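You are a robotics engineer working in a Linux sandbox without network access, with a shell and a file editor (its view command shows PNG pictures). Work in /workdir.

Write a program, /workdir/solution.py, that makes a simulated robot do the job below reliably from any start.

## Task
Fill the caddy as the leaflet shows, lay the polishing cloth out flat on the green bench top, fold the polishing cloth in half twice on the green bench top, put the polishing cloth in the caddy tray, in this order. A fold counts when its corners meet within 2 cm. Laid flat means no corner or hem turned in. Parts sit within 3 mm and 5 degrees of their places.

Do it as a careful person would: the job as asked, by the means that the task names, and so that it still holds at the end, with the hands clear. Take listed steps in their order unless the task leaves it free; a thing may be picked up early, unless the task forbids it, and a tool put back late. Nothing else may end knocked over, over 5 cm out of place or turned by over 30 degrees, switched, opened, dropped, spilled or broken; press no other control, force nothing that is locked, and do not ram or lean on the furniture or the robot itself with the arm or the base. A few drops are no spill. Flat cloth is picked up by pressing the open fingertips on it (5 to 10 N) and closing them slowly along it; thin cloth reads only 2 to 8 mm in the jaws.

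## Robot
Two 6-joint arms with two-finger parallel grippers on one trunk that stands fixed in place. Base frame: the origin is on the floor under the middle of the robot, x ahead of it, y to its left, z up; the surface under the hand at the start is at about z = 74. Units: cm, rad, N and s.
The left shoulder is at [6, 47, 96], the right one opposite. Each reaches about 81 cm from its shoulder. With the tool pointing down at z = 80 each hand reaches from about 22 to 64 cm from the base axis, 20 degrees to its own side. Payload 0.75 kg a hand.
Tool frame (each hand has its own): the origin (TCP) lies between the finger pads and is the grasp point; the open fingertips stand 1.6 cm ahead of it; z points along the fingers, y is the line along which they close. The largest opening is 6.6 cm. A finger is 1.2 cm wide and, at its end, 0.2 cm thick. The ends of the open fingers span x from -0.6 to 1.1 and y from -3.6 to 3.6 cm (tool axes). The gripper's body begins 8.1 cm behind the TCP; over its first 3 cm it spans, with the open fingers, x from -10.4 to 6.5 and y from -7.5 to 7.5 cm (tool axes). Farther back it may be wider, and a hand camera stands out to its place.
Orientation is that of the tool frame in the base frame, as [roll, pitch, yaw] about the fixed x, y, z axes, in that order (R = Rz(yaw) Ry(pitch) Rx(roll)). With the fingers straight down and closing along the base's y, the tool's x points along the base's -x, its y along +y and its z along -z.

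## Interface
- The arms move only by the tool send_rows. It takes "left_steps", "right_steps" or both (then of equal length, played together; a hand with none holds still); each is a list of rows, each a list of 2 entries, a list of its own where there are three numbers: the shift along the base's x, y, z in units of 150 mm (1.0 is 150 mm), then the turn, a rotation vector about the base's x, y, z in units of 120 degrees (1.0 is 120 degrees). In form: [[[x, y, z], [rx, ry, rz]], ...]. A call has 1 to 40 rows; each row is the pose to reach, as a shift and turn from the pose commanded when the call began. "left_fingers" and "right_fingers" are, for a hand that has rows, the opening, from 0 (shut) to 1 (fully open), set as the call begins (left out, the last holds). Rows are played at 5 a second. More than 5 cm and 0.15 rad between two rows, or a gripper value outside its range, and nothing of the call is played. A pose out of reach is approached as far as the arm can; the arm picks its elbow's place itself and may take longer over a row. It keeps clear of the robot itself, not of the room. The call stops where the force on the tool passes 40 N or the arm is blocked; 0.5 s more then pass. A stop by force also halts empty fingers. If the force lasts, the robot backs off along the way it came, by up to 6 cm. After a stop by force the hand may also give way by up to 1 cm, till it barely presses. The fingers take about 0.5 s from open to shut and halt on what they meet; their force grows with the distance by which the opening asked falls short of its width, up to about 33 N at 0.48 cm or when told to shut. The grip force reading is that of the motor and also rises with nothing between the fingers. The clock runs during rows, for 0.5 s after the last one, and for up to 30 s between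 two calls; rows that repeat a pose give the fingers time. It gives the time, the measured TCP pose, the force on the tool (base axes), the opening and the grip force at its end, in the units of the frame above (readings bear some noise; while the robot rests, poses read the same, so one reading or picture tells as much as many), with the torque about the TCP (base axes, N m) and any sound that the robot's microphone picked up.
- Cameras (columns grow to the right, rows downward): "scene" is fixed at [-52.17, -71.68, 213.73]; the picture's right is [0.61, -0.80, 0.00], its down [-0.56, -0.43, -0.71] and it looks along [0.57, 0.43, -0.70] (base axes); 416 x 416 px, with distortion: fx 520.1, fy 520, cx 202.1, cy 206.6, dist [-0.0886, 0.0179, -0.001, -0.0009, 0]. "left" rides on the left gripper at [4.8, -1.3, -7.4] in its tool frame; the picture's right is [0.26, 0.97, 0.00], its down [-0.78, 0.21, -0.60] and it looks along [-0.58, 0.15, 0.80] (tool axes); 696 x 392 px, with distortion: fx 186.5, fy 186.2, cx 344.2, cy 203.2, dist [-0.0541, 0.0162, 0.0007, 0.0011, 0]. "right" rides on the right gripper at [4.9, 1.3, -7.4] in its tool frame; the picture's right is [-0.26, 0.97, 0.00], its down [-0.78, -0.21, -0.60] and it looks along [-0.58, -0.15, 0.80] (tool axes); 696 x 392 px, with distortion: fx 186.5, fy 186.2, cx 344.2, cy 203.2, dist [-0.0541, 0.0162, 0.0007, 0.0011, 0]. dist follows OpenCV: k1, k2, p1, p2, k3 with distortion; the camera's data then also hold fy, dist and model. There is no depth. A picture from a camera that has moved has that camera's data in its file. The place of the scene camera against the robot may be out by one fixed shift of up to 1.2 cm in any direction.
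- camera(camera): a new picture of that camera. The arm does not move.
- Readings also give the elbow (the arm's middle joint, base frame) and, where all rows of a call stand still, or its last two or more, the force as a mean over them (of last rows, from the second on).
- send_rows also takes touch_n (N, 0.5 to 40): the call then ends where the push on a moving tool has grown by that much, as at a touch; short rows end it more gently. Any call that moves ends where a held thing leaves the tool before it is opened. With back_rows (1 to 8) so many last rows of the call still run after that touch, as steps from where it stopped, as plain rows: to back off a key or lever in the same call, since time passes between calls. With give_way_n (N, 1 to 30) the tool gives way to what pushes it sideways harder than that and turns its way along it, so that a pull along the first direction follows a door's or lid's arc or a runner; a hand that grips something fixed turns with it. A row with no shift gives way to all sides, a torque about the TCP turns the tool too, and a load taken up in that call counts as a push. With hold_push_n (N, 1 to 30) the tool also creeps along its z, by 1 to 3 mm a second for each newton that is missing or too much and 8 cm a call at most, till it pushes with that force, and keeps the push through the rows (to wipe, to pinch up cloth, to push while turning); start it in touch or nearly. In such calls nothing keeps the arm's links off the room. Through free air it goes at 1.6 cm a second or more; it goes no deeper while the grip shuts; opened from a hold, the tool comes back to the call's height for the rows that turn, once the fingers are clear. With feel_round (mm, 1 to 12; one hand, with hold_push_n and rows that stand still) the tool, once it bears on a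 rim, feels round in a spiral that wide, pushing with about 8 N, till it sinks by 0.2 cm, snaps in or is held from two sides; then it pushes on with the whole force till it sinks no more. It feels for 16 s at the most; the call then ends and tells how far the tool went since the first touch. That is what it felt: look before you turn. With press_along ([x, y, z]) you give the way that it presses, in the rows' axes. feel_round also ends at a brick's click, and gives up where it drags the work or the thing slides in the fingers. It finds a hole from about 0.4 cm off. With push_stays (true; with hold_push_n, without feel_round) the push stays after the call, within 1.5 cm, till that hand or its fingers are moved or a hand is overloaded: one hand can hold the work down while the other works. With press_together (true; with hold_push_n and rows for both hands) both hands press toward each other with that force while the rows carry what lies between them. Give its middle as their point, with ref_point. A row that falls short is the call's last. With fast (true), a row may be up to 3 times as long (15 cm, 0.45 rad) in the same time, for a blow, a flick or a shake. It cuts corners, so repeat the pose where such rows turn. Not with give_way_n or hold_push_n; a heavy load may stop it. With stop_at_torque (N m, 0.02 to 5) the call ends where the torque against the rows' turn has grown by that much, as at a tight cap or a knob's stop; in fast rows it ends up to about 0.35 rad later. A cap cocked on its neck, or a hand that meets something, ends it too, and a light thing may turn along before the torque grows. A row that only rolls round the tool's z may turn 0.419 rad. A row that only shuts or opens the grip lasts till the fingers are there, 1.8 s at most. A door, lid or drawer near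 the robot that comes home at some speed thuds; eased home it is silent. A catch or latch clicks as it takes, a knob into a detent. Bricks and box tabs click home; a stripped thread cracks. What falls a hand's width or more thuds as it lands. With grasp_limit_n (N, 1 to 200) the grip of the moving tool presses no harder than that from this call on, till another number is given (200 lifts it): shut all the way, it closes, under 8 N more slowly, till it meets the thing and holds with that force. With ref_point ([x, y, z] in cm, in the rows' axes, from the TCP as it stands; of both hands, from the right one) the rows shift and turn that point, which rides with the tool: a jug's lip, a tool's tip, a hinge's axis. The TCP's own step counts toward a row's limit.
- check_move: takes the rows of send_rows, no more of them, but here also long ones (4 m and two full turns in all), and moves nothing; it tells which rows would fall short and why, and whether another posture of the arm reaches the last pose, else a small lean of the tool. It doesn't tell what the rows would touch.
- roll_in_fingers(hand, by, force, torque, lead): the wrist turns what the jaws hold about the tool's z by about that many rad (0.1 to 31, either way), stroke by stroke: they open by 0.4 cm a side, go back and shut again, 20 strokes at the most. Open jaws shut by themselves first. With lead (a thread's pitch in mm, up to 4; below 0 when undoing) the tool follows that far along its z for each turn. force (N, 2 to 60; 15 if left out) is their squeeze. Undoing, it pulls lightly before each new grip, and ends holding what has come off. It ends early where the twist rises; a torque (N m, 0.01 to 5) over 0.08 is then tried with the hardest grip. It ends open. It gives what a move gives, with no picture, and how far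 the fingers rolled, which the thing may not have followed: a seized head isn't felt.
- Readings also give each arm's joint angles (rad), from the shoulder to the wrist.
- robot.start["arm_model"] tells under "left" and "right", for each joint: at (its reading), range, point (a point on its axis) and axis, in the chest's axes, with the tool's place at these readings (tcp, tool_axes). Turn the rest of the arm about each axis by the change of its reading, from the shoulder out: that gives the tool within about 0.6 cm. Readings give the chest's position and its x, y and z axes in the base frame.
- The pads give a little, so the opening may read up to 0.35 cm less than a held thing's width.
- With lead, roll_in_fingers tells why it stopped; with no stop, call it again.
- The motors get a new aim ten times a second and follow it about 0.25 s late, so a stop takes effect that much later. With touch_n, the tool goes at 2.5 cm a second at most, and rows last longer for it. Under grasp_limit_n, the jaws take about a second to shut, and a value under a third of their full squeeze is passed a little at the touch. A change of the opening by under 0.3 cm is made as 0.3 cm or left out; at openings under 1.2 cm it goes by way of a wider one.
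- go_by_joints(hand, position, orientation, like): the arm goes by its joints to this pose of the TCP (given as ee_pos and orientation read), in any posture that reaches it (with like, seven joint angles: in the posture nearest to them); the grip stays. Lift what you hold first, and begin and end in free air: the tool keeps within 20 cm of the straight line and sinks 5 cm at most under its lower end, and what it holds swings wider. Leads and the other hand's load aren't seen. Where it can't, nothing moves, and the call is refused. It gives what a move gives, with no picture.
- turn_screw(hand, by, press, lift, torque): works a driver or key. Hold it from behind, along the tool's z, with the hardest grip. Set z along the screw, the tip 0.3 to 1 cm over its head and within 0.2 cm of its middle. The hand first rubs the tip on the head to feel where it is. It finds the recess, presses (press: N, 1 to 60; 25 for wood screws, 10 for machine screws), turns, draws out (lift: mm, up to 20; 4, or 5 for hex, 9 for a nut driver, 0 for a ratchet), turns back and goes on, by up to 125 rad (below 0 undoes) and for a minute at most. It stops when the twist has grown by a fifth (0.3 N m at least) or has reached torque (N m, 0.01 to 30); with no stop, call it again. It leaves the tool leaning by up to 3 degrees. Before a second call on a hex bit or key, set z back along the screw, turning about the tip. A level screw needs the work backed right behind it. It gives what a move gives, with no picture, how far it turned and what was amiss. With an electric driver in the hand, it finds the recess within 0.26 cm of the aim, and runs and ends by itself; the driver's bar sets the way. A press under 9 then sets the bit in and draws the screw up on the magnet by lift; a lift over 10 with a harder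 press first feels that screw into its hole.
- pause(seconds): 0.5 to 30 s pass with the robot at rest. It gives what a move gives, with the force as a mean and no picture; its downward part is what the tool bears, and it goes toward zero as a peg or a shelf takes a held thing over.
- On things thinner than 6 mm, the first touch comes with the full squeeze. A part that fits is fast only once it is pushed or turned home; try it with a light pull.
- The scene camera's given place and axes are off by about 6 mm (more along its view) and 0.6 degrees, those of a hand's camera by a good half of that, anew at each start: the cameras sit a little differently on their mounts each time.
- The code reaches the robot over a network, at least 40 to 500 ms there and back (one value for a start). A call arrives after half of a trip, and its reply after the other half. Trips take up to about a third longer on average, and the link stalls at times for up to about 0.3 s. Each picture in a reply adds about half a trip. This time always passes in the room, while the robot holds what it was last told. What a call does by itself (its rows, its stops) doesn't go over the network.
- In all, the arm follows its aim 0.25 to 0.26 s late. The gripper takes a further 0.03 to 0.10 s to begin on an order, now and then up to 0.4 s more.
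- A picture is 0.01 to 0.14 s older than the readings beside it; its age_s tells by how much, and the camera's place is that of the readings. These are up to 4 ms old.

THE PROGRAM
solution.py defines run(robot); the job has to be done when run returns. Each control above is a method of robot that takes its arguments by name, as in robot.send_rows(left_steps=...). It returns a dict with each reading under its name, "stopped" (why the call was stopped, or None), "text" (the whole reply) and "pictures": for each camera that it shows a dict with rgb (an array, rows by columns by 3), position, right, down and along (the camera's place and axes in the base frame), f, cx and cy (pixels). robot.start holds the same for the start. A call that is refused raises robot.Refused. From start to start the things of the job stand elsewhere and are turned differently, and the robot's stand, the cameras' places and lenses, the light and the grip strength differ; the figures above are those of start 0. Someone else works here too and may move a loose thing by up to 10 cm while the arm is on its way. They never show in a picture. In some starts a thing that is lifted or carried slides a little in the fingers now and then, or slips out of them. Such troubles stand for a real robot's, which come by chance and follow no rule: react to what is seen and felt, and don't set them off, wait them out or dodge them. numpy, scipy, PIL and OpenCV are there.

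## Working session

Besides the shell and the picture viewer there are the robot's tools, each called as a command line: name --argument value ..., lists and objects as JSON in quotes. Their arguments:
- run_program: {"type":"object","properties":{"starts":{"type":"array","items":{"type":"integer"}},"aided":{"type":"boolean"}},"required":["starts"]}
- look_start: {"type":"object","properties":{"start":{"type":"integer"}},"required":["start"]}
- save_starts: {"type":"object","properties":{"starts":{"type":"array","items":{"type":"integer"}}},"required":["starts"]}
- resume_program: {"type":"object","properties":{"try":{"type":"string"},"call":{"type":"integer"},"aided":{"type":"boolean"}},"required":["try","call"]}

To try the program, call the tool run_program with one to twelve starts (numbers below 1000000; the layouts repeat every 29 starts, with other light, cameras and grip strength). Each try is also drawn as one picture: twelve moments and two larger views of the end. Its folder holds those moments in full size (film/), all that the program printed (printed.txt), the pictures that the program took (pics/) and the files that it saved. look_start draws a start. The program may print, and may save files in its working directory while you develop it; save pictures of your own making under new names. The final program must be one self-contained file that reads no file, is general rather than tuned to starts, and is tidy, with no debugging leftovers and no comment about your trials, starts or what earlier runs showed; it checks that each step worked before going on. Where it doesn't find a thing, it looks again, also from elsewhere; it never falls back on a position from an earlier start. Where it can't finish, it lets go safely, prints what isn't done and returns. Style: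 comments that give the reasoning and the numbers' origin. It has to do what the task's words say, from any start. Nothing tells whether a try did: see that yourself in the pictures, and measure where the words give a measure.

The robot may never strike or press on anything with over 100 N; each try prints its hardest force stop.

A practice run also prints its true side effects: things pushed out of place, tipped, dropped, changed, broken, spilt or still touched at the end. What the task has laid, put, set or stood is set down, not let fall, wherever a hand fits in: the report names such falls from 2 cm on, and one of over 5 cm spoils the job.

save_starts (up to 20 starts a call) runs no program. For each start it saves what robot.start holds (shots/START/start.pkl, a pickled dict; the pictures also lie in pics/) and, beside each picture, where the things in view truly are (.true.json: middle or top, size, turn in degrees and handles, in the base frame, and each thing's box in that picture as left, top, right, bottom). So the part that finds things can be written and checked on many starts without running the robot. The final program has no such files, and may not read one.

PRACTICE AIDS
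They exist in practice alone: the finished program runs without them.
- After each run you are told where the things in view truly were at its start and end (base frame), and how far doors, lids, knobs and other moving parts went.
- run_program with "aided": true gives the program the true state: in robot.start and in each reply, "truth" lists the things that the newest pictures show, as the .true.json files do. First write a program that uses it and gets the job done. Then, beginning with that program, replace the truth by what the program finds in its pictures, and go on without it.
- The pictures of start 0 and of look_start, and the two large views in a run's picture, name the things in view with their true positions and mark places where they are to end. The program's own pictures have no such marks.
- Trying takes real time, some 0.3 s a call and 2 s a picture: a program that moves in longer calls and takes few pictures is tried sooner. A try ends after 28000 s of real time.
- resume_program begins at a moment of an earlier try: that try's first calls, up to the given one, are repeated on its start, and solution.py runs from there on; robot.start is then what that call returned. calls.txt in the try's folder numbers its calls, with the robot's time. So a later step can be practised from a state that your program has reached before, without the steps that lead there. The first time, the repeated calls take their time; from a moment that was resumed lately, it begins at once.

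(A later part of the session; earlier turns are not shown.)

```bash
cd /workdir; ls; wc -l src/*.py; cat src/l_fold.py
```

```text
__pycache__
b2.sh
build.sh
old
pics
runs
shots
solution.py
src
start0
tmp
   375 src/a_geom.py
   163 src/b_view.py
   180 src/c_caddy.py
    24 src/cam.py
   339 src/d_bottle.py
    73 src/dbg.py
   143 src/e_scene.py
    37 src/expbase.py
   167 src/f_plan.py
   129 src/g_work.py
   212 src/h_fill.py
   147 src/i_cloth.py
   294 src/j_hands.py
   298 src/k_spread.py
    33 src/kin.py
   109 src/l_fold.py
  2723 total


# ---------------------------------------------------------------- folding the cloth

# How far each hand leans outward as it scoops. The left one has thin hems to get under, so the
# right one, at the first fold, leans as far as it takes to keep their bodies apart.
DIPS = (0.17, 0.36)
LEAN = 0.45                           # keeps the hands apart as they carry the folded cloth


class Folding(Spreading):
    """Folds the spread cloth twice and lays it in the tray; no corner is touched or creased.

    Both hands lift the cloth by the ends of the line that it is to be folded along. Its halves
    then hang side by side, and are drawn out on each other.
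    """

    def sighted(self, pinch, outline, ends):
        """The pinch, moved to where the hand's own camera shows its side of the cloth to be."""
        if not np.isfinite(self.rate(pinch)):
            raise Trouble(f"the {pinch.arm.name} hand can't reach the cloth's side")
        view = self.hover(pinch, 8)
        shifts, fits = zip(*(outline.shift_in(view, end, 13.0) for end in ends))
        aside = outline.shift_in(view, pinch.tip, 6.0)[0] @ pinch.inward
        say("  sighted", pinch.arm.name, self.rig.robot.n, shifts[0][:2], shifts[1][:2], aside, fits, pinch.spot, np.degrees(pinch.tilt))
        if fits[1] < 0.5 or norm(shifts[1]) > 2:
            raise Trouble("the cloth is not where it was")
        # Only a hand that closes along the side has both its ends in view.
        line = unit(ends[1] - ends[0])
        along = 0 if pinch.dip else np.mean(shifts, axis=0) @ line
        return pinch.moved(pinch.tip + line * along + pinch.inward * aside)

    def take_sides(self, outline, pinches):
        """Make a pinch on the left and on the right side at once, so that neither drags the cloth."""
        corners = outline.quadrangle()[0]
        pinches = [self.sighted(pinches[i], outline, corners[[i, 3 - i]]) for i in (1, 0)][::-1]
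        empty = pinches
        for bias in BIASES:
            if self.pinch_up(*empty, bias=bias):
                return pinches
            empty = [pinch for pinch in pinches if not self.holds(pinch.arm)]
            for pinch in empty:
                self.rig.jaws(pinch.arm, pinch.opening)
        raise Trouble("the cloth's sides couldn't be pinched up")

    def scoop_sides(self, outline, share):
        """Scoop up all layers of both sides, this share of the way from the near end to the far one."""
        corners, pinches = outline.quadrangle()[0], []
        places = corners[[0, 1]] + share * (corners[[3, 2]] - corners[[0, 1]])
        line = unit(corners[2:].sum(0) - corners[:2].sum(0))
        for arm, place, dip in zip(self.rig.arms, places, DIPS):
            inward = np.cross(line, UP) * arm.side
            abreast = outline.points[np.abs((outline.points - place) @ line) < 1.0]
            edge = place + inward * ((abreast - place) @ inward).min()
            # The outer fingertip starts 0.6 cm beside the edge.
            pinches.append(Pinch(arm, edge, inward, edge + inward * (np.cos(dip) * SCOOP / 2 - 0.6), heading(line), SCOOP, dip))
        say("  scoop", share, [p.spot for p in pinches], hands_gap(pinches[0].pose, pinches[1].pose))
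        pinches = self.take_sides(outline, pinches)
        return norm(pinches[1].spot - pinches[0].spot)

    def fold_once(self, outline):
        """Fold along the side hems' middles, to a strip along x with the fold on the right."""
        corners = outline.quadrangle()[0]
        middles = [far + unit(near - far) * (SIDE / 2 - less) for (near, far), less in ((corners[[0, 3]], 0.45), (corners[[1, 2]], 0))]
        line = unit(middles[1] - middles[0])
        left, right = self.take_sides(outline, [
            Pinch(arm, middle, line * arm.side, middle + line * arm.side * 1.4, heading(line), SCOOP)
            for arm, middle in zip(self.rig.arms, middles)])
        length, way = (SIDE - SCOOP) / 2, toward(90)
        ends = [np.array([NEAR_X + 3.0 + along, min(self.edge - 1, 0.5) - length - 0.5, BENCH_Z])
                for along in (0, norm(right.spot - left.spot))]
        self.lay([glide(end, way, length, 3) + [end + 0.9 * UP] for end in ends], (0, 0))
        self.release({arm: -3 * way for arm in self.rig.arms})
        self.near = (ends[0] + ends[1]) / 2 + 6 * way

    def fold_again(self, outline):
        """Fold the strip across its middle, to a square with that fold toward the robot."""
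        # The upper half has to go round the fingertips' width, so it is made a little longer.
        span, length = self.scoop_sides(outline, 0.5 + SHIFT[0] / SIDE), SIDE / 2 - 0.8
        middle = at_height([32.5, min(outline.middle[1], self.edge - 9)], BENCH_Z)
        ends = [middle + toward(90) * arm.side * span / 2 for arm in self.rig.arms]
        self.lay([glide(end, AHEAD, length, 3) + [end + 1.0 * UP] for end in ends], (0, 0), LEAN)
        self.release({arm: 2.2 * toward(115 * arm.side) for arm in self.rig.arms}, 2.0)
        self.near = middle + 7 * AHEAD

    def put_in_tray(self, outline):
        """Take the square by the ends of its last fold and draw it out in the tray."""
        span, length = self.scoop_sides(outline, 0.11), SIDE / 2 - 2
        self.carry({arm: [(at_height(tips_of(arm.pose) + AHEAD * ahead, BENCH_Z + up), 0) for ahead, up in ((2, 8), (9, 20))]
                    for arm in self.rig.arms}, 10, lean=LEAN)
        caddy = self.scene.caddy
        # With the caddy far to the left, the right hand only just reaches the tray's right side.
        aside = -np.clip(0.15 * (caddy[1] - 19), 0, 1.3)
        ends = [in_caddy(caddy, (TRAY_X - length / 2, aside + arm.side * span / 2, CADDY_FLOOR)) for arm in self.rig.arms]
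        ways = np.array([glide(end, flat(caddy[2]), length, 1.5) + [end + 1.2 * UP] for end in ends])
        for spots in ways.transpose(1, 0, 2):
            for arm, spot in zip(self.rig.arms, spots):
                for _ in range(40):   # nearer as far as the reach asks, higher as far as the wall does
                    q = self.holding(arm, spot + 0.5 * AHEAD, caddy[2], LEAN)
                    if q is None and spot[2] > BENCH_Z + 5:
                        spots[:, 0] -= 0.3
                    elif q is None or self.scene.clearance([arm.forward(q)], hand_balls(1.6))[0] < 0.4:
                        spot[2] += 0.2
                    else:
                        break
        say("  tray", ways[:, -1])
        self.lay(ways, (caddy[2], caddy[2]), LEAN, 6.0)
        self.release({arm: 0.7 * toward(150 * arm.side) for arm in self.rig.arms}, 1.6)
SHIFT = [0.4]  # say(
```

```bash
cd /workdir; cat tmp/e19.py; cat tmp/e18.py; cat tmp/x.py; cat build.sh b2.sh
```

```text
CAL=[[([-0.00255, -0.00234, 0.00928, -0.03808, 0.01309, 0.04958], [-0.08832, 0.22305, -0.02794, -0.00614, -0.00121, -0.00085]), ([0.01649, -0.00275, -0.00483, -0.01813, -0.0139, 0.0219], [0.21473, 0.11439, 0.1387, 0.00138, 0.00067, 0.0002])], [44.1882, 19.6898, 0.0124]]
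def main(robot):
    w,F=resumed(robot,CAL,19); seat(w); F.near=F.spot(43,15,0)
    experiment(w,F)
def seat(w):
    for b in w.scene.bottles: b.base,b.axis,b.seated=w.scene.hole(b),UP,True
def hand(spot,side,tilt,turn=0):
    """jaws closing along x (turned), body outward by tilt, camera inward"""
    return on_tips(spot,tool(turn+side*np.pi/2,-tilt))
def end_pinch(arm,O,place,line,bite,w,dip,lean,skew=0):
    side=np.cross(UP,line); ab=O.points[np.abs((O.points-place)@side)<.8]; edge=place+line*((ab-place)@line).min()
    return Pinch(arm,edge,line,edge+line*bite,heading(line)+arm.side*(np.pi/2-skew),w,dip,lean)
def sight(F,p,O):
    say('  q',p.arm.inverse(p.pose),p.arm.inverse(lifted(p.pose,6)),p.fingers)
    assert np.isfinite(F.rate(p)),'rate'
    sh,fit=O.shift_in(F.hover(p,6),p.tip,5.5); say('  sight',p.arm.name,sh[:2],fit,p.spot,np.degrees(p.tilt)); return p.moved(p.tip+sh)

def tipz(p):
    a=p.arm; P,R=a.pose; s=-np.sign(R[:,1]@p.across); t=min((P+R@[x,s*a.width/2,TIP] for x in(-.6,1.1)),key=lambda t:t[2])
    return [float((t-p.tip)@p.inward),float(t[2]-74),a.width,float(a.force[2])]
def scoop(F,ps,mode,pics=1):
    F.touch_down(ps); F.press(ps,1,5); say('  down',[tipz(p) for p in ps])
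    if mode=='shove':
        F.press(ps,1,4,slide=-1.8); say('  shoved',[tipz(p) for p in ps])
        if pics: F.rig.look(ps[0].arm)
        F.press(ps,0,4)
    elif mode=='slow':
        F.press(ps,0,10,sink=.7,grasp_limit_n=7); say('  slow',[tipz(p) for p in ps]); F.press(ps,0,2,grasp_limit_n=200)
    elif mode=='steps':
        for w in(3.5,2.5,1.5):
            F.press(ps,w/ps[0].opening,3,sink=.15); say('  step',[tipz(p) for p in ps])
            if pics: F.rig.look(ps[0].arm)
        F.press(ps,0,3)
    else: F.press(ps,0,4)
    say('  shut',mode,[tipz(p) for p in ps],F.rig.robot.t)
def trial(F,O,share,mode,dip):
    L=F.left; C=O.quadrangle()[0]; line=unit(C[3]-C[0]); inward=np.cross(line,UP); place=C[0]+(C[3]-C[0])*share
    ab=O.points[np.abs((O.points-place)@line)<1]; edge=place+inward*((ab-place)@inward).min()
    p=Pinch(L,edge,inward,edge+inward*(np.cos(dip)*SCOOP/2-.6),heading(line),SCOOP,dip)
    p=p.moved(p.tip+inward*(O.shift_in(F.hover(p,6),p.tip,6)[0]@inward)); say('TRIAL',mode,dip,p.spot,p.tilt)
    scoop(F,[p],mode); at=L.pose
    F.rig.move(L,(at[0]+UP*2.2+inward*1.0,at[1]),speed=6,hold=1); F.rig.look(L); say('  up',L.width,true_cloth(F))
    F.rig.move(L,(p.pose[0]+UP*.1,at[1]),speed=6,hold=1); F.release({L:-2.6*inward}); F.rig.look(L)
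def flip2(F,O,V):
    R,L=F.right,F.left; C=O.quadrangle()[0]; line=unit(C[2:].sum(0)-C[:2].sum(0)); inw=np.cross(UP,line); turn=heading(line); w=V['w']
    l=sight(F,end_pinch(L,O,C[0]-inw*V['lin'],line,V['pin']-w/2,w,0,V['tl']),O)
    r=sight(F,end_pinch(R,O,C[1]+inw*1.8,line,np.cos(V['dip'])*SCOOP/2-.6,SCOOP,V['dip'],V['tr'],V['skew']),O); r=r.moved(r.tip-inw*(1.8-V['rin']))
    F.touch_down([l]); F.level([l],1,V['bias']); F.press([l],1,2,push_stays=True); say('pinned',L.force,tips_of(L.pose)-l.spot,true_cloth(F))
    scoop(F,[r],V['mode']); F.rig.move(R,lifted(r.pose,2),speed=6); F.rig.look(R)
    pin=at_height(tips_of(L.pose)+line*w/2,BENCH_Z); arm=r.hold-pin; span=norm(arm)-.3; u=-inw*np.cos(V['a'])+line*np.sin(V['a'])
    F.rig.move(R,*[hand(pin+rot_of(-u*f*V['phi'])@unit(arm)*span+UP*.3,-1,V['tr2'],turn) for f in(.35,.7,1)],speed=7,hold=2); say('peeled',span,tips_of(R.pose)-pin,R.width,L.force,hands_gap(L.pose,R.pose),true_cloth(F)); F.rig.look(L); F.rig.look(R)
    ws=[w]+V['steps']
    for a,b in zip(ws,ws[1:]):
        F.press([l],b/w,3,slide=-(a-b)/2*(b>0)); say('  step',L.width,L.grip,tips_of(L.pose)-pin,F.rig.robot.t,true_cloth(F))
        if b: F.rig.look(L)
    def both(spots,speed,hold=1,turn=0):
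        F.carry({a:[(np.array(s)-flat(turn+np.pi/2)*span*(a is R),turn+a.side*np.pi/2) for s in spots] for a in(L,R)},speed,hold,V['lean'])
    both([at_height(pin+line*1.5,BENCH_Z+6)],7,turn=turn); say('lifted',L.width,R.width,true_cloth(F)); F.rig.look(L); F.rig.look(R)
    y=min(pin[1],F.edge-6)
    both([(26,y,BENCH_Z+8),(V['xd'],y,BENCH_Z+10.5)],9); say('dragged',true_cloth(F))
    both([(V['xd']+4,y,BENCH_Z+12),(V['xd']+10,y,BENCH_Z+11.5)],9,hold=3); say('apex',true_cloth(F))
    O2=Outline([F.rig.look(L)],F.scene); O2.views=[F.rig.look(R)]; dump(F,O2,'apex')
    P=O2.points[~O2.hidden&(O2.points[:,0]>V['xd']+16)]; K=at_height(P[(P@toward(45)).argmax()],BENCH_Z); say('far',K,P[(P@toward(-45)).argmax()])
    end=K+[-V['pin']+V['dx'],-V['lin'],0]
    both([end+[-7,0,8],end+[-2,0,4],end+[0,0,V['z']]],7,hold=2); say('laid',end,tips_of(L.pose),true_cloth(F)); F.rig.look(L); F.rig.look(R)
    F.release({a:3*AHEAD for a in(L,R)}); say('released',true_cloth(F)); F.near=K+[-8,-8,0]
FLIP=dict(w=4.0,rin=.7,lin=2.3,pin=2.2,dip=.17,skew=.08,tr=.15,tr2=.27,tl=.45,bias=.025,a=.7,phi=1.3,steps=[2.9,1.8,0],xd=22.5,dx=-.3,z=1.0,mode='steps',lean=.45)
def tray(F,O):
    R,L=F.right,F.left; C=O.quadrangle()[0]; line=unit(np.cross(C[0]-C[1],UP)); inw=np.cross(UP,line); dip=.19
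    ps=[sight(F,end_pinch(a,O,c-inw*a.side*2.0,line,np.cos(dip)*5/2-.6,5,dip,t,.08*(a is R)),O) for a,c,t in((R,C[1],.15),(L,C[0],.45))][::-1]
    scoop(F,ps,'shove'); span=norm(ps[0].spot-ps[1].spot); length=SIDE/2-1.9; yaws=(np.pi/2,-np.pi/2)
    F.carry({a:[(at_height(tips_of(a.pose)+AHEAD*ah,BENCH_Z+up),y) for ah,up in((.5,3),(3,9),(9,20))] for a,y in zip((L,R),yaws)},10,lean=.45); say('hanging',L.width,R.width,true_cloth(F)); F.rig.look()
    cd=F.scene.caddy; ends=[in_caddy(cd,(TRAY_X-SIDE/4+1.9-.7,a.side*span/2-.7,CADDY_FLOOR)) for a in(L,R)]
    ways=[glide(e,flat(cd[2]),length,2)+[e+1.3*UP] for e in ends]; F.bring_both([w[0]+6*UP for w in ways],yaws,lean=.45); F.rig.look()
    F.carry({a:[(s,y) for s in w] for a,w,y in zip((L,R),ways,yaws)},11,lean=.22); say('laid',true_cloth(F)); F.rig.look(L)
    F.release({a:-1.6*AHEAD for a in(L,R)},1.8); say('in tray',true_cloth(F)); F.work.park(R); F.view_of(L,in_caddy(cd,(TRAY_X,0,0)),26)
def seat(w):
    for b in w.scene.bottles: b.base,b.axis,b.seated=w.scene.hole(b),UP,True
def main(robot):
    w=quick(robot); seat(w); F=Folding(w); LIMIT[0]=520
    try: O=F.spread(F.look('heap'))
    except Abort: return
    say('FLAT',robot.n,robot.t); F.fold_once(O); O=F.look('fold1')
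    if not .42*SIDE**2<O.area<.6*SIDE**2: return
    F.fold_again(O); O=F.look('fold2')
    if O.area>.36*SIDE**2: return
    F.put_in_tray(O); w.park(w.right)
    F.view_of(F.left,[40,w.scene.caddy[1],74],26); say('END',robot.n,robot.t,true_cloth(F))
import os
START=int(os.getcwd().split('start')[-1].split('_')[0]) if 'start' in os.getcwd() else 0
D=np.radians
def quick(robot):
    """calibration only"""
    w=Workplace(robot); place=w.find_caddy(); w.scene=Scene(w.rig.arms,place); c=Calibration(w.rig.arms,place)
    w.calibrate(w.left,c); w.park(w.left); w.calibrate(w.right,c); w.scene.front=24.8
    pickle.dump(([(a.offsets,a.mount) for a in w.rig.arms],w.scene.caddy,None,None,24.8),open('cal.pkl','wb'))
    return w
def corners(w,tag=''):
    r=w.rig.robot; t=r.truth('polishing'); c=r.truth('care caddy')['centre']
    C=in_caddy(w.scene.caddy,np.array(t['own_corners'])-[c[0],c[1],74]); say('  T',tag,r.n,round(r.t),C.round(1).tolist(),t['lies_open'],t['top_z']); return C,t
Z=[[[0,0,0],[0,0,0]]]
#!/bin/sh
cat src/[a-z]_*.py src/dbg.py "$1" > solution.py && python3 -m py_compile solution.py && (python3 -m pyflakes solution.py 2>/dev/null | head)
#!/bin/sh
cat tmp/r.py tmp/e19.py tmp/y.py > tmp/e.py; ./build.sh tmp/e.py
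```

```bash
cd /workdir; cat src/j_hands.py
```

```text
# ---------------------------------------------------------------- handling the cloth

TOUCH_Z = BENCH_Z + 0.2               # of a fingertip that touches the cloth
PINCH = 4.0                           # the opening that a pinch begins with
INSET = 1.2                           # how far inside a corner the outer fingertip stands
SCOOP = 4.5                           # the opening that a scoop begins with
BIASES = (0.0, -0.012, 0.012)         # the calibration may leave the hand half a degree off level
PRESS = dict(hold_push_n=7, press_along=[0, 0, -1])       # within the 5 to 10 N that cloth asks for


def on_tips(spot, rot):
    """The tool pose whose fingertips' lowest edge is at the spot."""
    return spot - rot @ [0.25 + 0.85 * np.clip(-5 * rot[2, 0], -1, 1), 0, TIP], rot


def tips_of(pose):
    return pose[0] + pose[1][:, 2] * TIP


def yaw_of(rot):
    """The heading that a tilted hand has when it is set upright."""
    return heading(turn_onto(rot[:, 2], -UP) @ rot[:, 1]) - np.pi / 2


def hands_gap(a, b):
    """The least distance between two hands at these poses."""
    balls = hand_balls(PINCH)
    one, other = (p + balls[:, :3] @ rot.T for p, rot in (a, b))
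    return (norm(one[:, None] - other) - balls[:, 3] - balls[:, 3:]).min()


def glide(end, trailing, length, drag):
    """The way to its end for a hold on hanging cloth of this length, which is laid out trailing.

    The numbers are those of a chain drawn over a rough top, so the cloth stays just taut; its
    lower edge is dragged a little as well, which rolls out what has landed turned under.
    """
    return [end + trailing * (length * ahead + drag * undragged) + UP * length * height
            for height, ahead, undragged in ((1.03, 1, 1), (0.87, 0.67, 0.7), (0.66, 0.4, 0.5),
                                             (0.38, 0.16, 0.25), (0.17, 0.05, 0.08))]


class Pinch:
    """One hand pinching the cloth near a point of its outline, where the cloth runs inward.

    With both fingertips on the cloth, the top layer comes up as a pleat. With a dip, the hand
    leans so that only its outer fingertip is down, beside the edge: that scoops up all layers.
    """

    def __init__(self, arm, tip, inward, spot, yaw, opening, dip=0.0, lean=0.0):
        self.arm, self.tip, self.inward, self.spot = arm, tip, inward, at_height(spot, TOUCH_Z)
        self.yaw, self.opening, self.dip, self.lean = yaw, opening, dip, lean
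        across = flat(yaw + np.pi / 2)
        self.across = across if across @ inward > 0 else -across
        self.fingers = self.spot + np.outer([1, -1], self.across) * opening / 2      # inner, outer
        # The place on the flat cloth that the shut fingertips hold.
        self.hold = at_height(self.spot if dip else self.fingers[0], BENCH_Z)
        # To reach farther, the hand tilts about the jaws' line, which keeps the fingertips' heights.
        bearing = arm.bearing(spot)
        for self.tilt in np.arange(lean, 0.85, 0.07):
            rot = rot_of(np.cross(self.across, UP) * dip) @ tool(yaw, self.tilt * np.sign(np.cos(yaw - bearing)))
            self.pose = on_tips(self.spot + UP * max(np.sin(dip) * opening / 2 - 0.1, 0), rot)
            if arm.reaches(lifted(self.pose, 6)) and arm.reaches((self.pose[0] + 0.5 * flat(bearing), self.pose[1])):
                break

    def moved(self, tip, inward=None):
        """The same pinch for the cloth lying with its tip elsewhere, and perhaps turned."""
        turn = 0.0 if inward is None else heading(inward) - heading(self.inward)
        return Pinch(self.arm, tip, rot_z(turn) @ self.inward, tip + rot_z(turn) @ (self.spot - self.tip),
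                     self.yaw + turn, self.opening, self.dip, self.lean)


class Handling:
    """Looking at the cloth, pinching it up, carrying it and letting it go."""

    def __init__(self, work):
        self.work, self.rig, self.scene = work, work.rig, work.scene
        self.left, self.right = work.left, work.right

    def view_of(self, arm, target, distance=42):
        """A picture with the target in the middle of the part that the fingers leave free."""
        bearing = arm.bearing(target)
        target = at_height(target, BENCH_Z) - flat(bearing) * 0.07 * distance
        for tilt in (5, 15, 25, 35, 45, 55, 65):
            pose = aimed(target, distance, bearing, tilt)
            if arm.reaches(pose):
                break
        self.work.go(arm, pose, opening=0, speed=26)
        self.rig.last_view = self.rig.look(arm); return self.rig.last_view  # say(
        return self.rig.look(arm)

    def survey(self, near):
        """The cloth's outline, from as many views as it takes to see all of it."""
        views, targets = [], []
        elsewhere = [np.array([x, self.scene.caddy[1] + y, BENCH_Z]) for y in (-50, -28, -72) for x in (36, 56)]
        for _ in range(8):
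            targets.append(at_height(near, BENCH_Z))
            views.append(self.view_of(self.right, near))
            outline = Outline(views, self.scene)
            unseen = outline.points[outline.hidden] if outline.area > 40 else np.array(elsewhere)
            gaps = norm(unseen[:, None] - targets).min(1)
            if gaps.max(initial=0) < 5:
                break
            # Aimed beyond the hidden stretch, the next view shows what the cloth has there.
            near = unseen[gaps.argmax()] + 4 * unit(unseen[gaps.argmax()] - outline.middle) * (outline.area > 40)
        outline.views = views  # say(
        if outline.area <= 40:
            raise Trouble("the cloth was not found on the bench")
        return outline

    def rate(self, pinch):
        """How awkward a pinch is; infinite if it can't be made."""
        cost = 0.5 * posture_cost(pinch.arm, pinch.pose, 6, 0.22, 2.88) + 1.5 * pinch.tilt
        cost += 0.15 * abs(wrap(pinch.yaw - pinch.arm.bearing(pinch.spot)))
        if not np.isfinite(cost) or pinch.fingers[:, 0].min() < self.scene.front + 0.5:
            return np.inf
        balls = hand_balls(pinch.opening)
        gap = self.scene.clearance([lifted(pinch.pose, 0.5)], balls[balls[:, 2] < -0.9])[0]
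        return cost if gap > 0.8 and self.scene.caddy_distance(pinch.fingers).min() > 1.2 else np.inf

    def choices(self, arm, tip, inward, spots, opening=PINCH, ending=None):
        """(cost, pinch) for each of (spot, the jaws' line, cost), with the hand either way round.

        ending is the tip and inward direction that the cloth is to be laid down with.
        """
        found = []
        for spot, across, cost in spots:
            for side in (1, -1):
                pinch = Pinch(arm, tip, inward, spot, heading(across) + side * np.pi / 2, opening)
                total = cost + self.rate(pinch) + (self.rate(pinch.moved(*ending)) if ending else 0)
                if np.isfinite(total):
                    # It should be possible still if the cloth is found a little farther away.
                    found.append((total + min(self.rate(pinch.moved(tip + 1.5 * flat(arm.bearing(tip)))), 3.0), pinch))
        return found

    def at_corner(self, arm, outline, tip, inward, inset=INSET):
        """The choices with both fingertips on a corner; along its diagonal they often slide over it."""
        near = (tip + grid(*[np.arange(-9, 9.1, 0.2)] * 2, 0.0)).reshape(-1, 3)
        spots = []
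        for turn in np.arange(-1.6, 1.3, 0.4):
            across = flat(heading(inward) + turn)
            fingers = near + across * PINCH / 2 * np.array([1, -1])[:, None, None]
            depth = np.minimum(outline.depth(fingers), fingers[..., 0] - self.scene.front).min(0)
            spot = near[(norm(near - tip) + 10 * np.maximum(0.7 * inset - depth, 0)).argmin()]
            spots.append((spot, across, abs(abs(turn) - 0.8)))
        return self.choices(arm, tip, inward, spots)

    @staticmethod
    def best_of(*choices, beside=None):
        """The best pinches, one from each hand's choices, that keep the hands clear of each other."""
        for picks in sorted(product(*choices), key=lambda picks: sum(cost for cost, _ in picks)):
            poses = [pinch.pose for _, pinch in picks] + ([beside] if beside else [])
            if len(poses) < 2 or min(hands_gap(lifted(poses[0], up), poses[1]) for up in (-2, 2)) > 3:
                return [pinch for _, pinch in picks]
        raise Trouble("the hands can't reach the cloth")

    def hover(self, pinch, height=6):
        self.work.go(pinch.arm, self.scene.raised(pinch.arm, pinch.pose, height), opening=pinch.opening)
        return self.rig.look(pinch.arm)

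    def press(self, pinches, opened, rows, slide=0.0, dips=(0.0, 0.0), sink=0.0, **options):
        """Bear on the bench with the jaws set to a share of their opening, sliding outward by slide.

        The hands lean farther outward by dips, about their wrists, whose joints stick least.
        """
        options = {**PRESS, **options}
        for pinch, dip in zip(pinches, dips):
            turn = np.cross(pinch.across, UP) * dip
            shift = np.cross(turn, pinch.pose[1][:, 2] * WRIST_TO_TCP)
            options[pinch.arm.name + "_steps"] = [
                [((shift - (slide * pinch.across + sink * UP) * min(row / 3, 1)) / 15).tolist(), (turn / np.radians(120)).tolist()]
                for row in range(1, rows + 1)]
            options[pinch.arm.name + "_fingers"] = min(opened * pinch.opening / MAX_OPENING, 1.0)
        self.rig.update(self.rig.robot.send_rows(**options))
        for pinch in pinches:
            pinch.arm.lead = np.zeros(6)
            pinch.arm.resync()
            pinch.arm.goal = pinch.arm.pose

    def lines(self, ways, speed, **options):
        """Straight moves of the hands in step, as {arm: [poses]}."""
        return self.rig.play({arm: arm.line(*poses, speed=speed) for arm, poses in ways.items()}, **options)

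    def touch_down(self, pinches):
        """Come down onto the cloth from 1.2 cm above; creeping alone, a joint might stick."""
        if not all(np.isfinite(posture_cost(p.arm, p.pose, 0, 0.18, 2.92)) for p in pinches):
            raise Trouble("the cloth is out of reach")
        self.lines({p.arm: [lifted(p.pose, 1.2)] for p in pinches}, 9, hold=1)
        for pinch in pinches:
            self.rig.settle(pinch.arm, lifted(pinch.pose, 1.2), 0.25, 2)
        self.lines({p.arm: [lifted(p.pose, -0.15)] for p in pinches}, 4, hold=1, free=False)

    def level(self, pinches, opened, bias=0.0):
        """Bear on the bench with both fingertips: a degree off level, one is above the thin cloth."""
        for rows in (4, 3, 3, 3):
            lines = [p.arm.pose[1][:, 1] * np.sign(p.arm.pose[1][:, 1] @ p.across) for p in pinches]
            lacks = np.array([p.dip + bias - np.arcsin(line[2]) for p, line in zip(pinches, lines)])
            say("   level", np.degrees(lacks))
            if rows == 3 and np.abs(lacks).max() < 0.005:
                break
            self.press(pinches, opened, rows, dips=lacks * (np.abs(lacks) > 0.003))

    def pinch_up(self, *pinches, bias=0.0):
        """Press the open fingertips down, shut them along the cloth and tell whether they hold it."""
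        self.touch_down(pinches)
        if pinches[0].dip:
            self.press(pinches, 1, 5)
        else:
            self.level(pinches, 1, bias)
        say("  pressed", [(p.arm.pose[0] - p.pose[0], p.arm.force[2]) for p in pinches])
        self.press(pinches, 0, 4)
        say("  shut", [(p.arm.pose[0] - p.pose[0], p.arm.width, p.arm.grip) for p in pinches])
        self.lines({p.arm: [lifted(p.pose, 2.2)] for p in pinches}, 6, hold=1)
        if pinches[0].dip: [self.rig.look(p.arm) for p in pinches]  # say(
        say("  up", [p.arm.width for p in pinches], self.rig.robot.t, true_cloth(self))
        return all(self.holds(pinch.arm) for pinch in pinches)

    def take(self, pinch, outline, radius=5.0):
        """Make a pinch where the hand's own camera shows its place to be, and return it."""
        planned = pinch
        for bias in BIASES:
            shift, fit = outline.shift_in(self.hover(pinch), planned.tip, radius, pinch.tip - planned.tip)
            pinch = planned.moved(planned.tip + shift)
            say("  hover", pinch.arm.name, self.rig.robot.n, shift[:2], fit, "yaw", np.degrees([pinch.yaw, pinch.tilt, heading(pinch.across) - heading(pinch.inward)]).round(), true_tip(self, pinch.tip))
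            if fit < 0.3:
                raise Trouble("the cloth is not where it was")
            if self.pinch_up(pinch, bias=bias):
                return pinch
        raise Trouble("the cloth couldn't be pinched up")

    @staticmethod
    def holds(arm):
        """Empty jaws read 0.00 and one layer of the cloth 0.06 cm."""
        return 0.03 < arm.width < 2.5

    @staticmethod
    def holding(arm, spot, yaw, lean):
        """Joint angles that bring the fingertips to the spot, tilted by lean or as the reach asks, or None."""
        bearing = arm.bearing(spot)
        best = (np.inf, None)
        for tilt in np.arange(lean, 1.9, 0.05):
            # Kept in the arm's own plane, the hand passes smoothly through the straight wrist.
            rot = tool(bearing, tilt, np.clip(wrap(bearing - yaw), -2.7, 2.7))
            q = arm.inverse((spot - rot[:, 2] * TIP, rot))
            if q is not None and arm.within_limits(q):
                best = min(best, (tilt + 4 * max(0.7 - q[2], 0), q), key=lambda b: b[0])
        return best[1]

    def carry(self, ways, speed=14.0, hold=1, lean=0.0):
        """Lead the hands in step along {arm: [(fingertips' spot, heading), ...]}."""
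        qs = {}
        for arm, way in ways.items():
            keys = np.array([[*spot, arm.bearing(spot) + wrap(turn - arm.bearing(spot)), lean]
                             for spot, turn in [(tips_of(arm.pose), yaw_of(arm.pose[1])), *way]])
            keys[0, 4] = max(np.arccos(np.clip(-arm.pose[1][2, 2], -1, 1)), lean)
            dense = np.vstack([np.linspace(a, b, 9)[1:] for a, b in zip(keys, keys[1:])])
            path = [self.holding(arm, key[:3], *key[3:]) for key in dense]
            if any(q is None for q in path):
                raise Trouble(f"the {arm.name} hand can't reach as far as the cloth is to go")
            qs[arm] = np.array([arm.angles] + path)
        spans = [[max(norm(b[0] - a[0]) / (speed / 5), norm(vector_of(b[1] @ a[1].T)) / 0.11, 1e-6)
                  for a, b in zip(map(arm.forward, q), map(arm.forward, q[1:]))] for arm, q in qs.items()]
        ends = np.r_[0, np.cumsum(np.max(spans, axis=0))]
        shares = np.pad(np.linspace(0, ends[-1], int(ends[-1]) + 2), (3, 4), "edge")
        # Averaged over a second, the hanging cloth's period, the way doesn't set it swinging.
        paths = {arm: np.array([np.convolve(np.interp(shares, ends, column), [0.2] * 5, "valid")
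                                for column in q.T]).T for arm, q in qs.items()}
        stopped = self.rig.play(paths, hold=hold)
        if stopped and any(norm(arm.pose[0] - arm.forward(q[-1])[0]) > 1.5 for arm, q in qs.items()):
            raise Trouble(f"the hands were stopped: {stopped}")
        if not all(self.holds(arm) for arm in ways):
            raise Trouble("the cloth has slipped out")

    def undo(self, *pinches):
        """Set pinches down where they belong and open them while pressing, which draws the pleat out.

        The shut jaws hold the cloth where the inner fingertip took it, so that one is to stay put.
        """
        shut = [pinch.moved(pinch.tip + pinch.fingers[0] - pinch.spot) for pinch in pinches]
        self.touch_down(shut)
        self.level(shut, 0)
        self.press(shut, 1.1, 5, slide=0.5 + shut[0].opening / 2)
        say("  undone", [(p.arm.pose[0] - p.pose[0], p.arm.width) for p in pinches])
        self.lines({p.arm: [self.scene.raised(p.arm, p.arm.pose, 7)] for p in shut}, 10)

    def release(self, outwards, opening=2.4):
        """Open {arm: shift} and draw back by that much, which lays the pinched fold over."""
        for arm in outwards:
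            self.rig.jaws(arm, opening)
        self.rig.play({arm: arm.swing(*[self.scene.raised(arm, (arm.goal[0] + way * out, arm.goal[1]), up)
                                        for out, up in ((0.6, 0.1), (1, 0.6), (1, 7))], speed=8)
                       for arm, way in outwards.items()})
```

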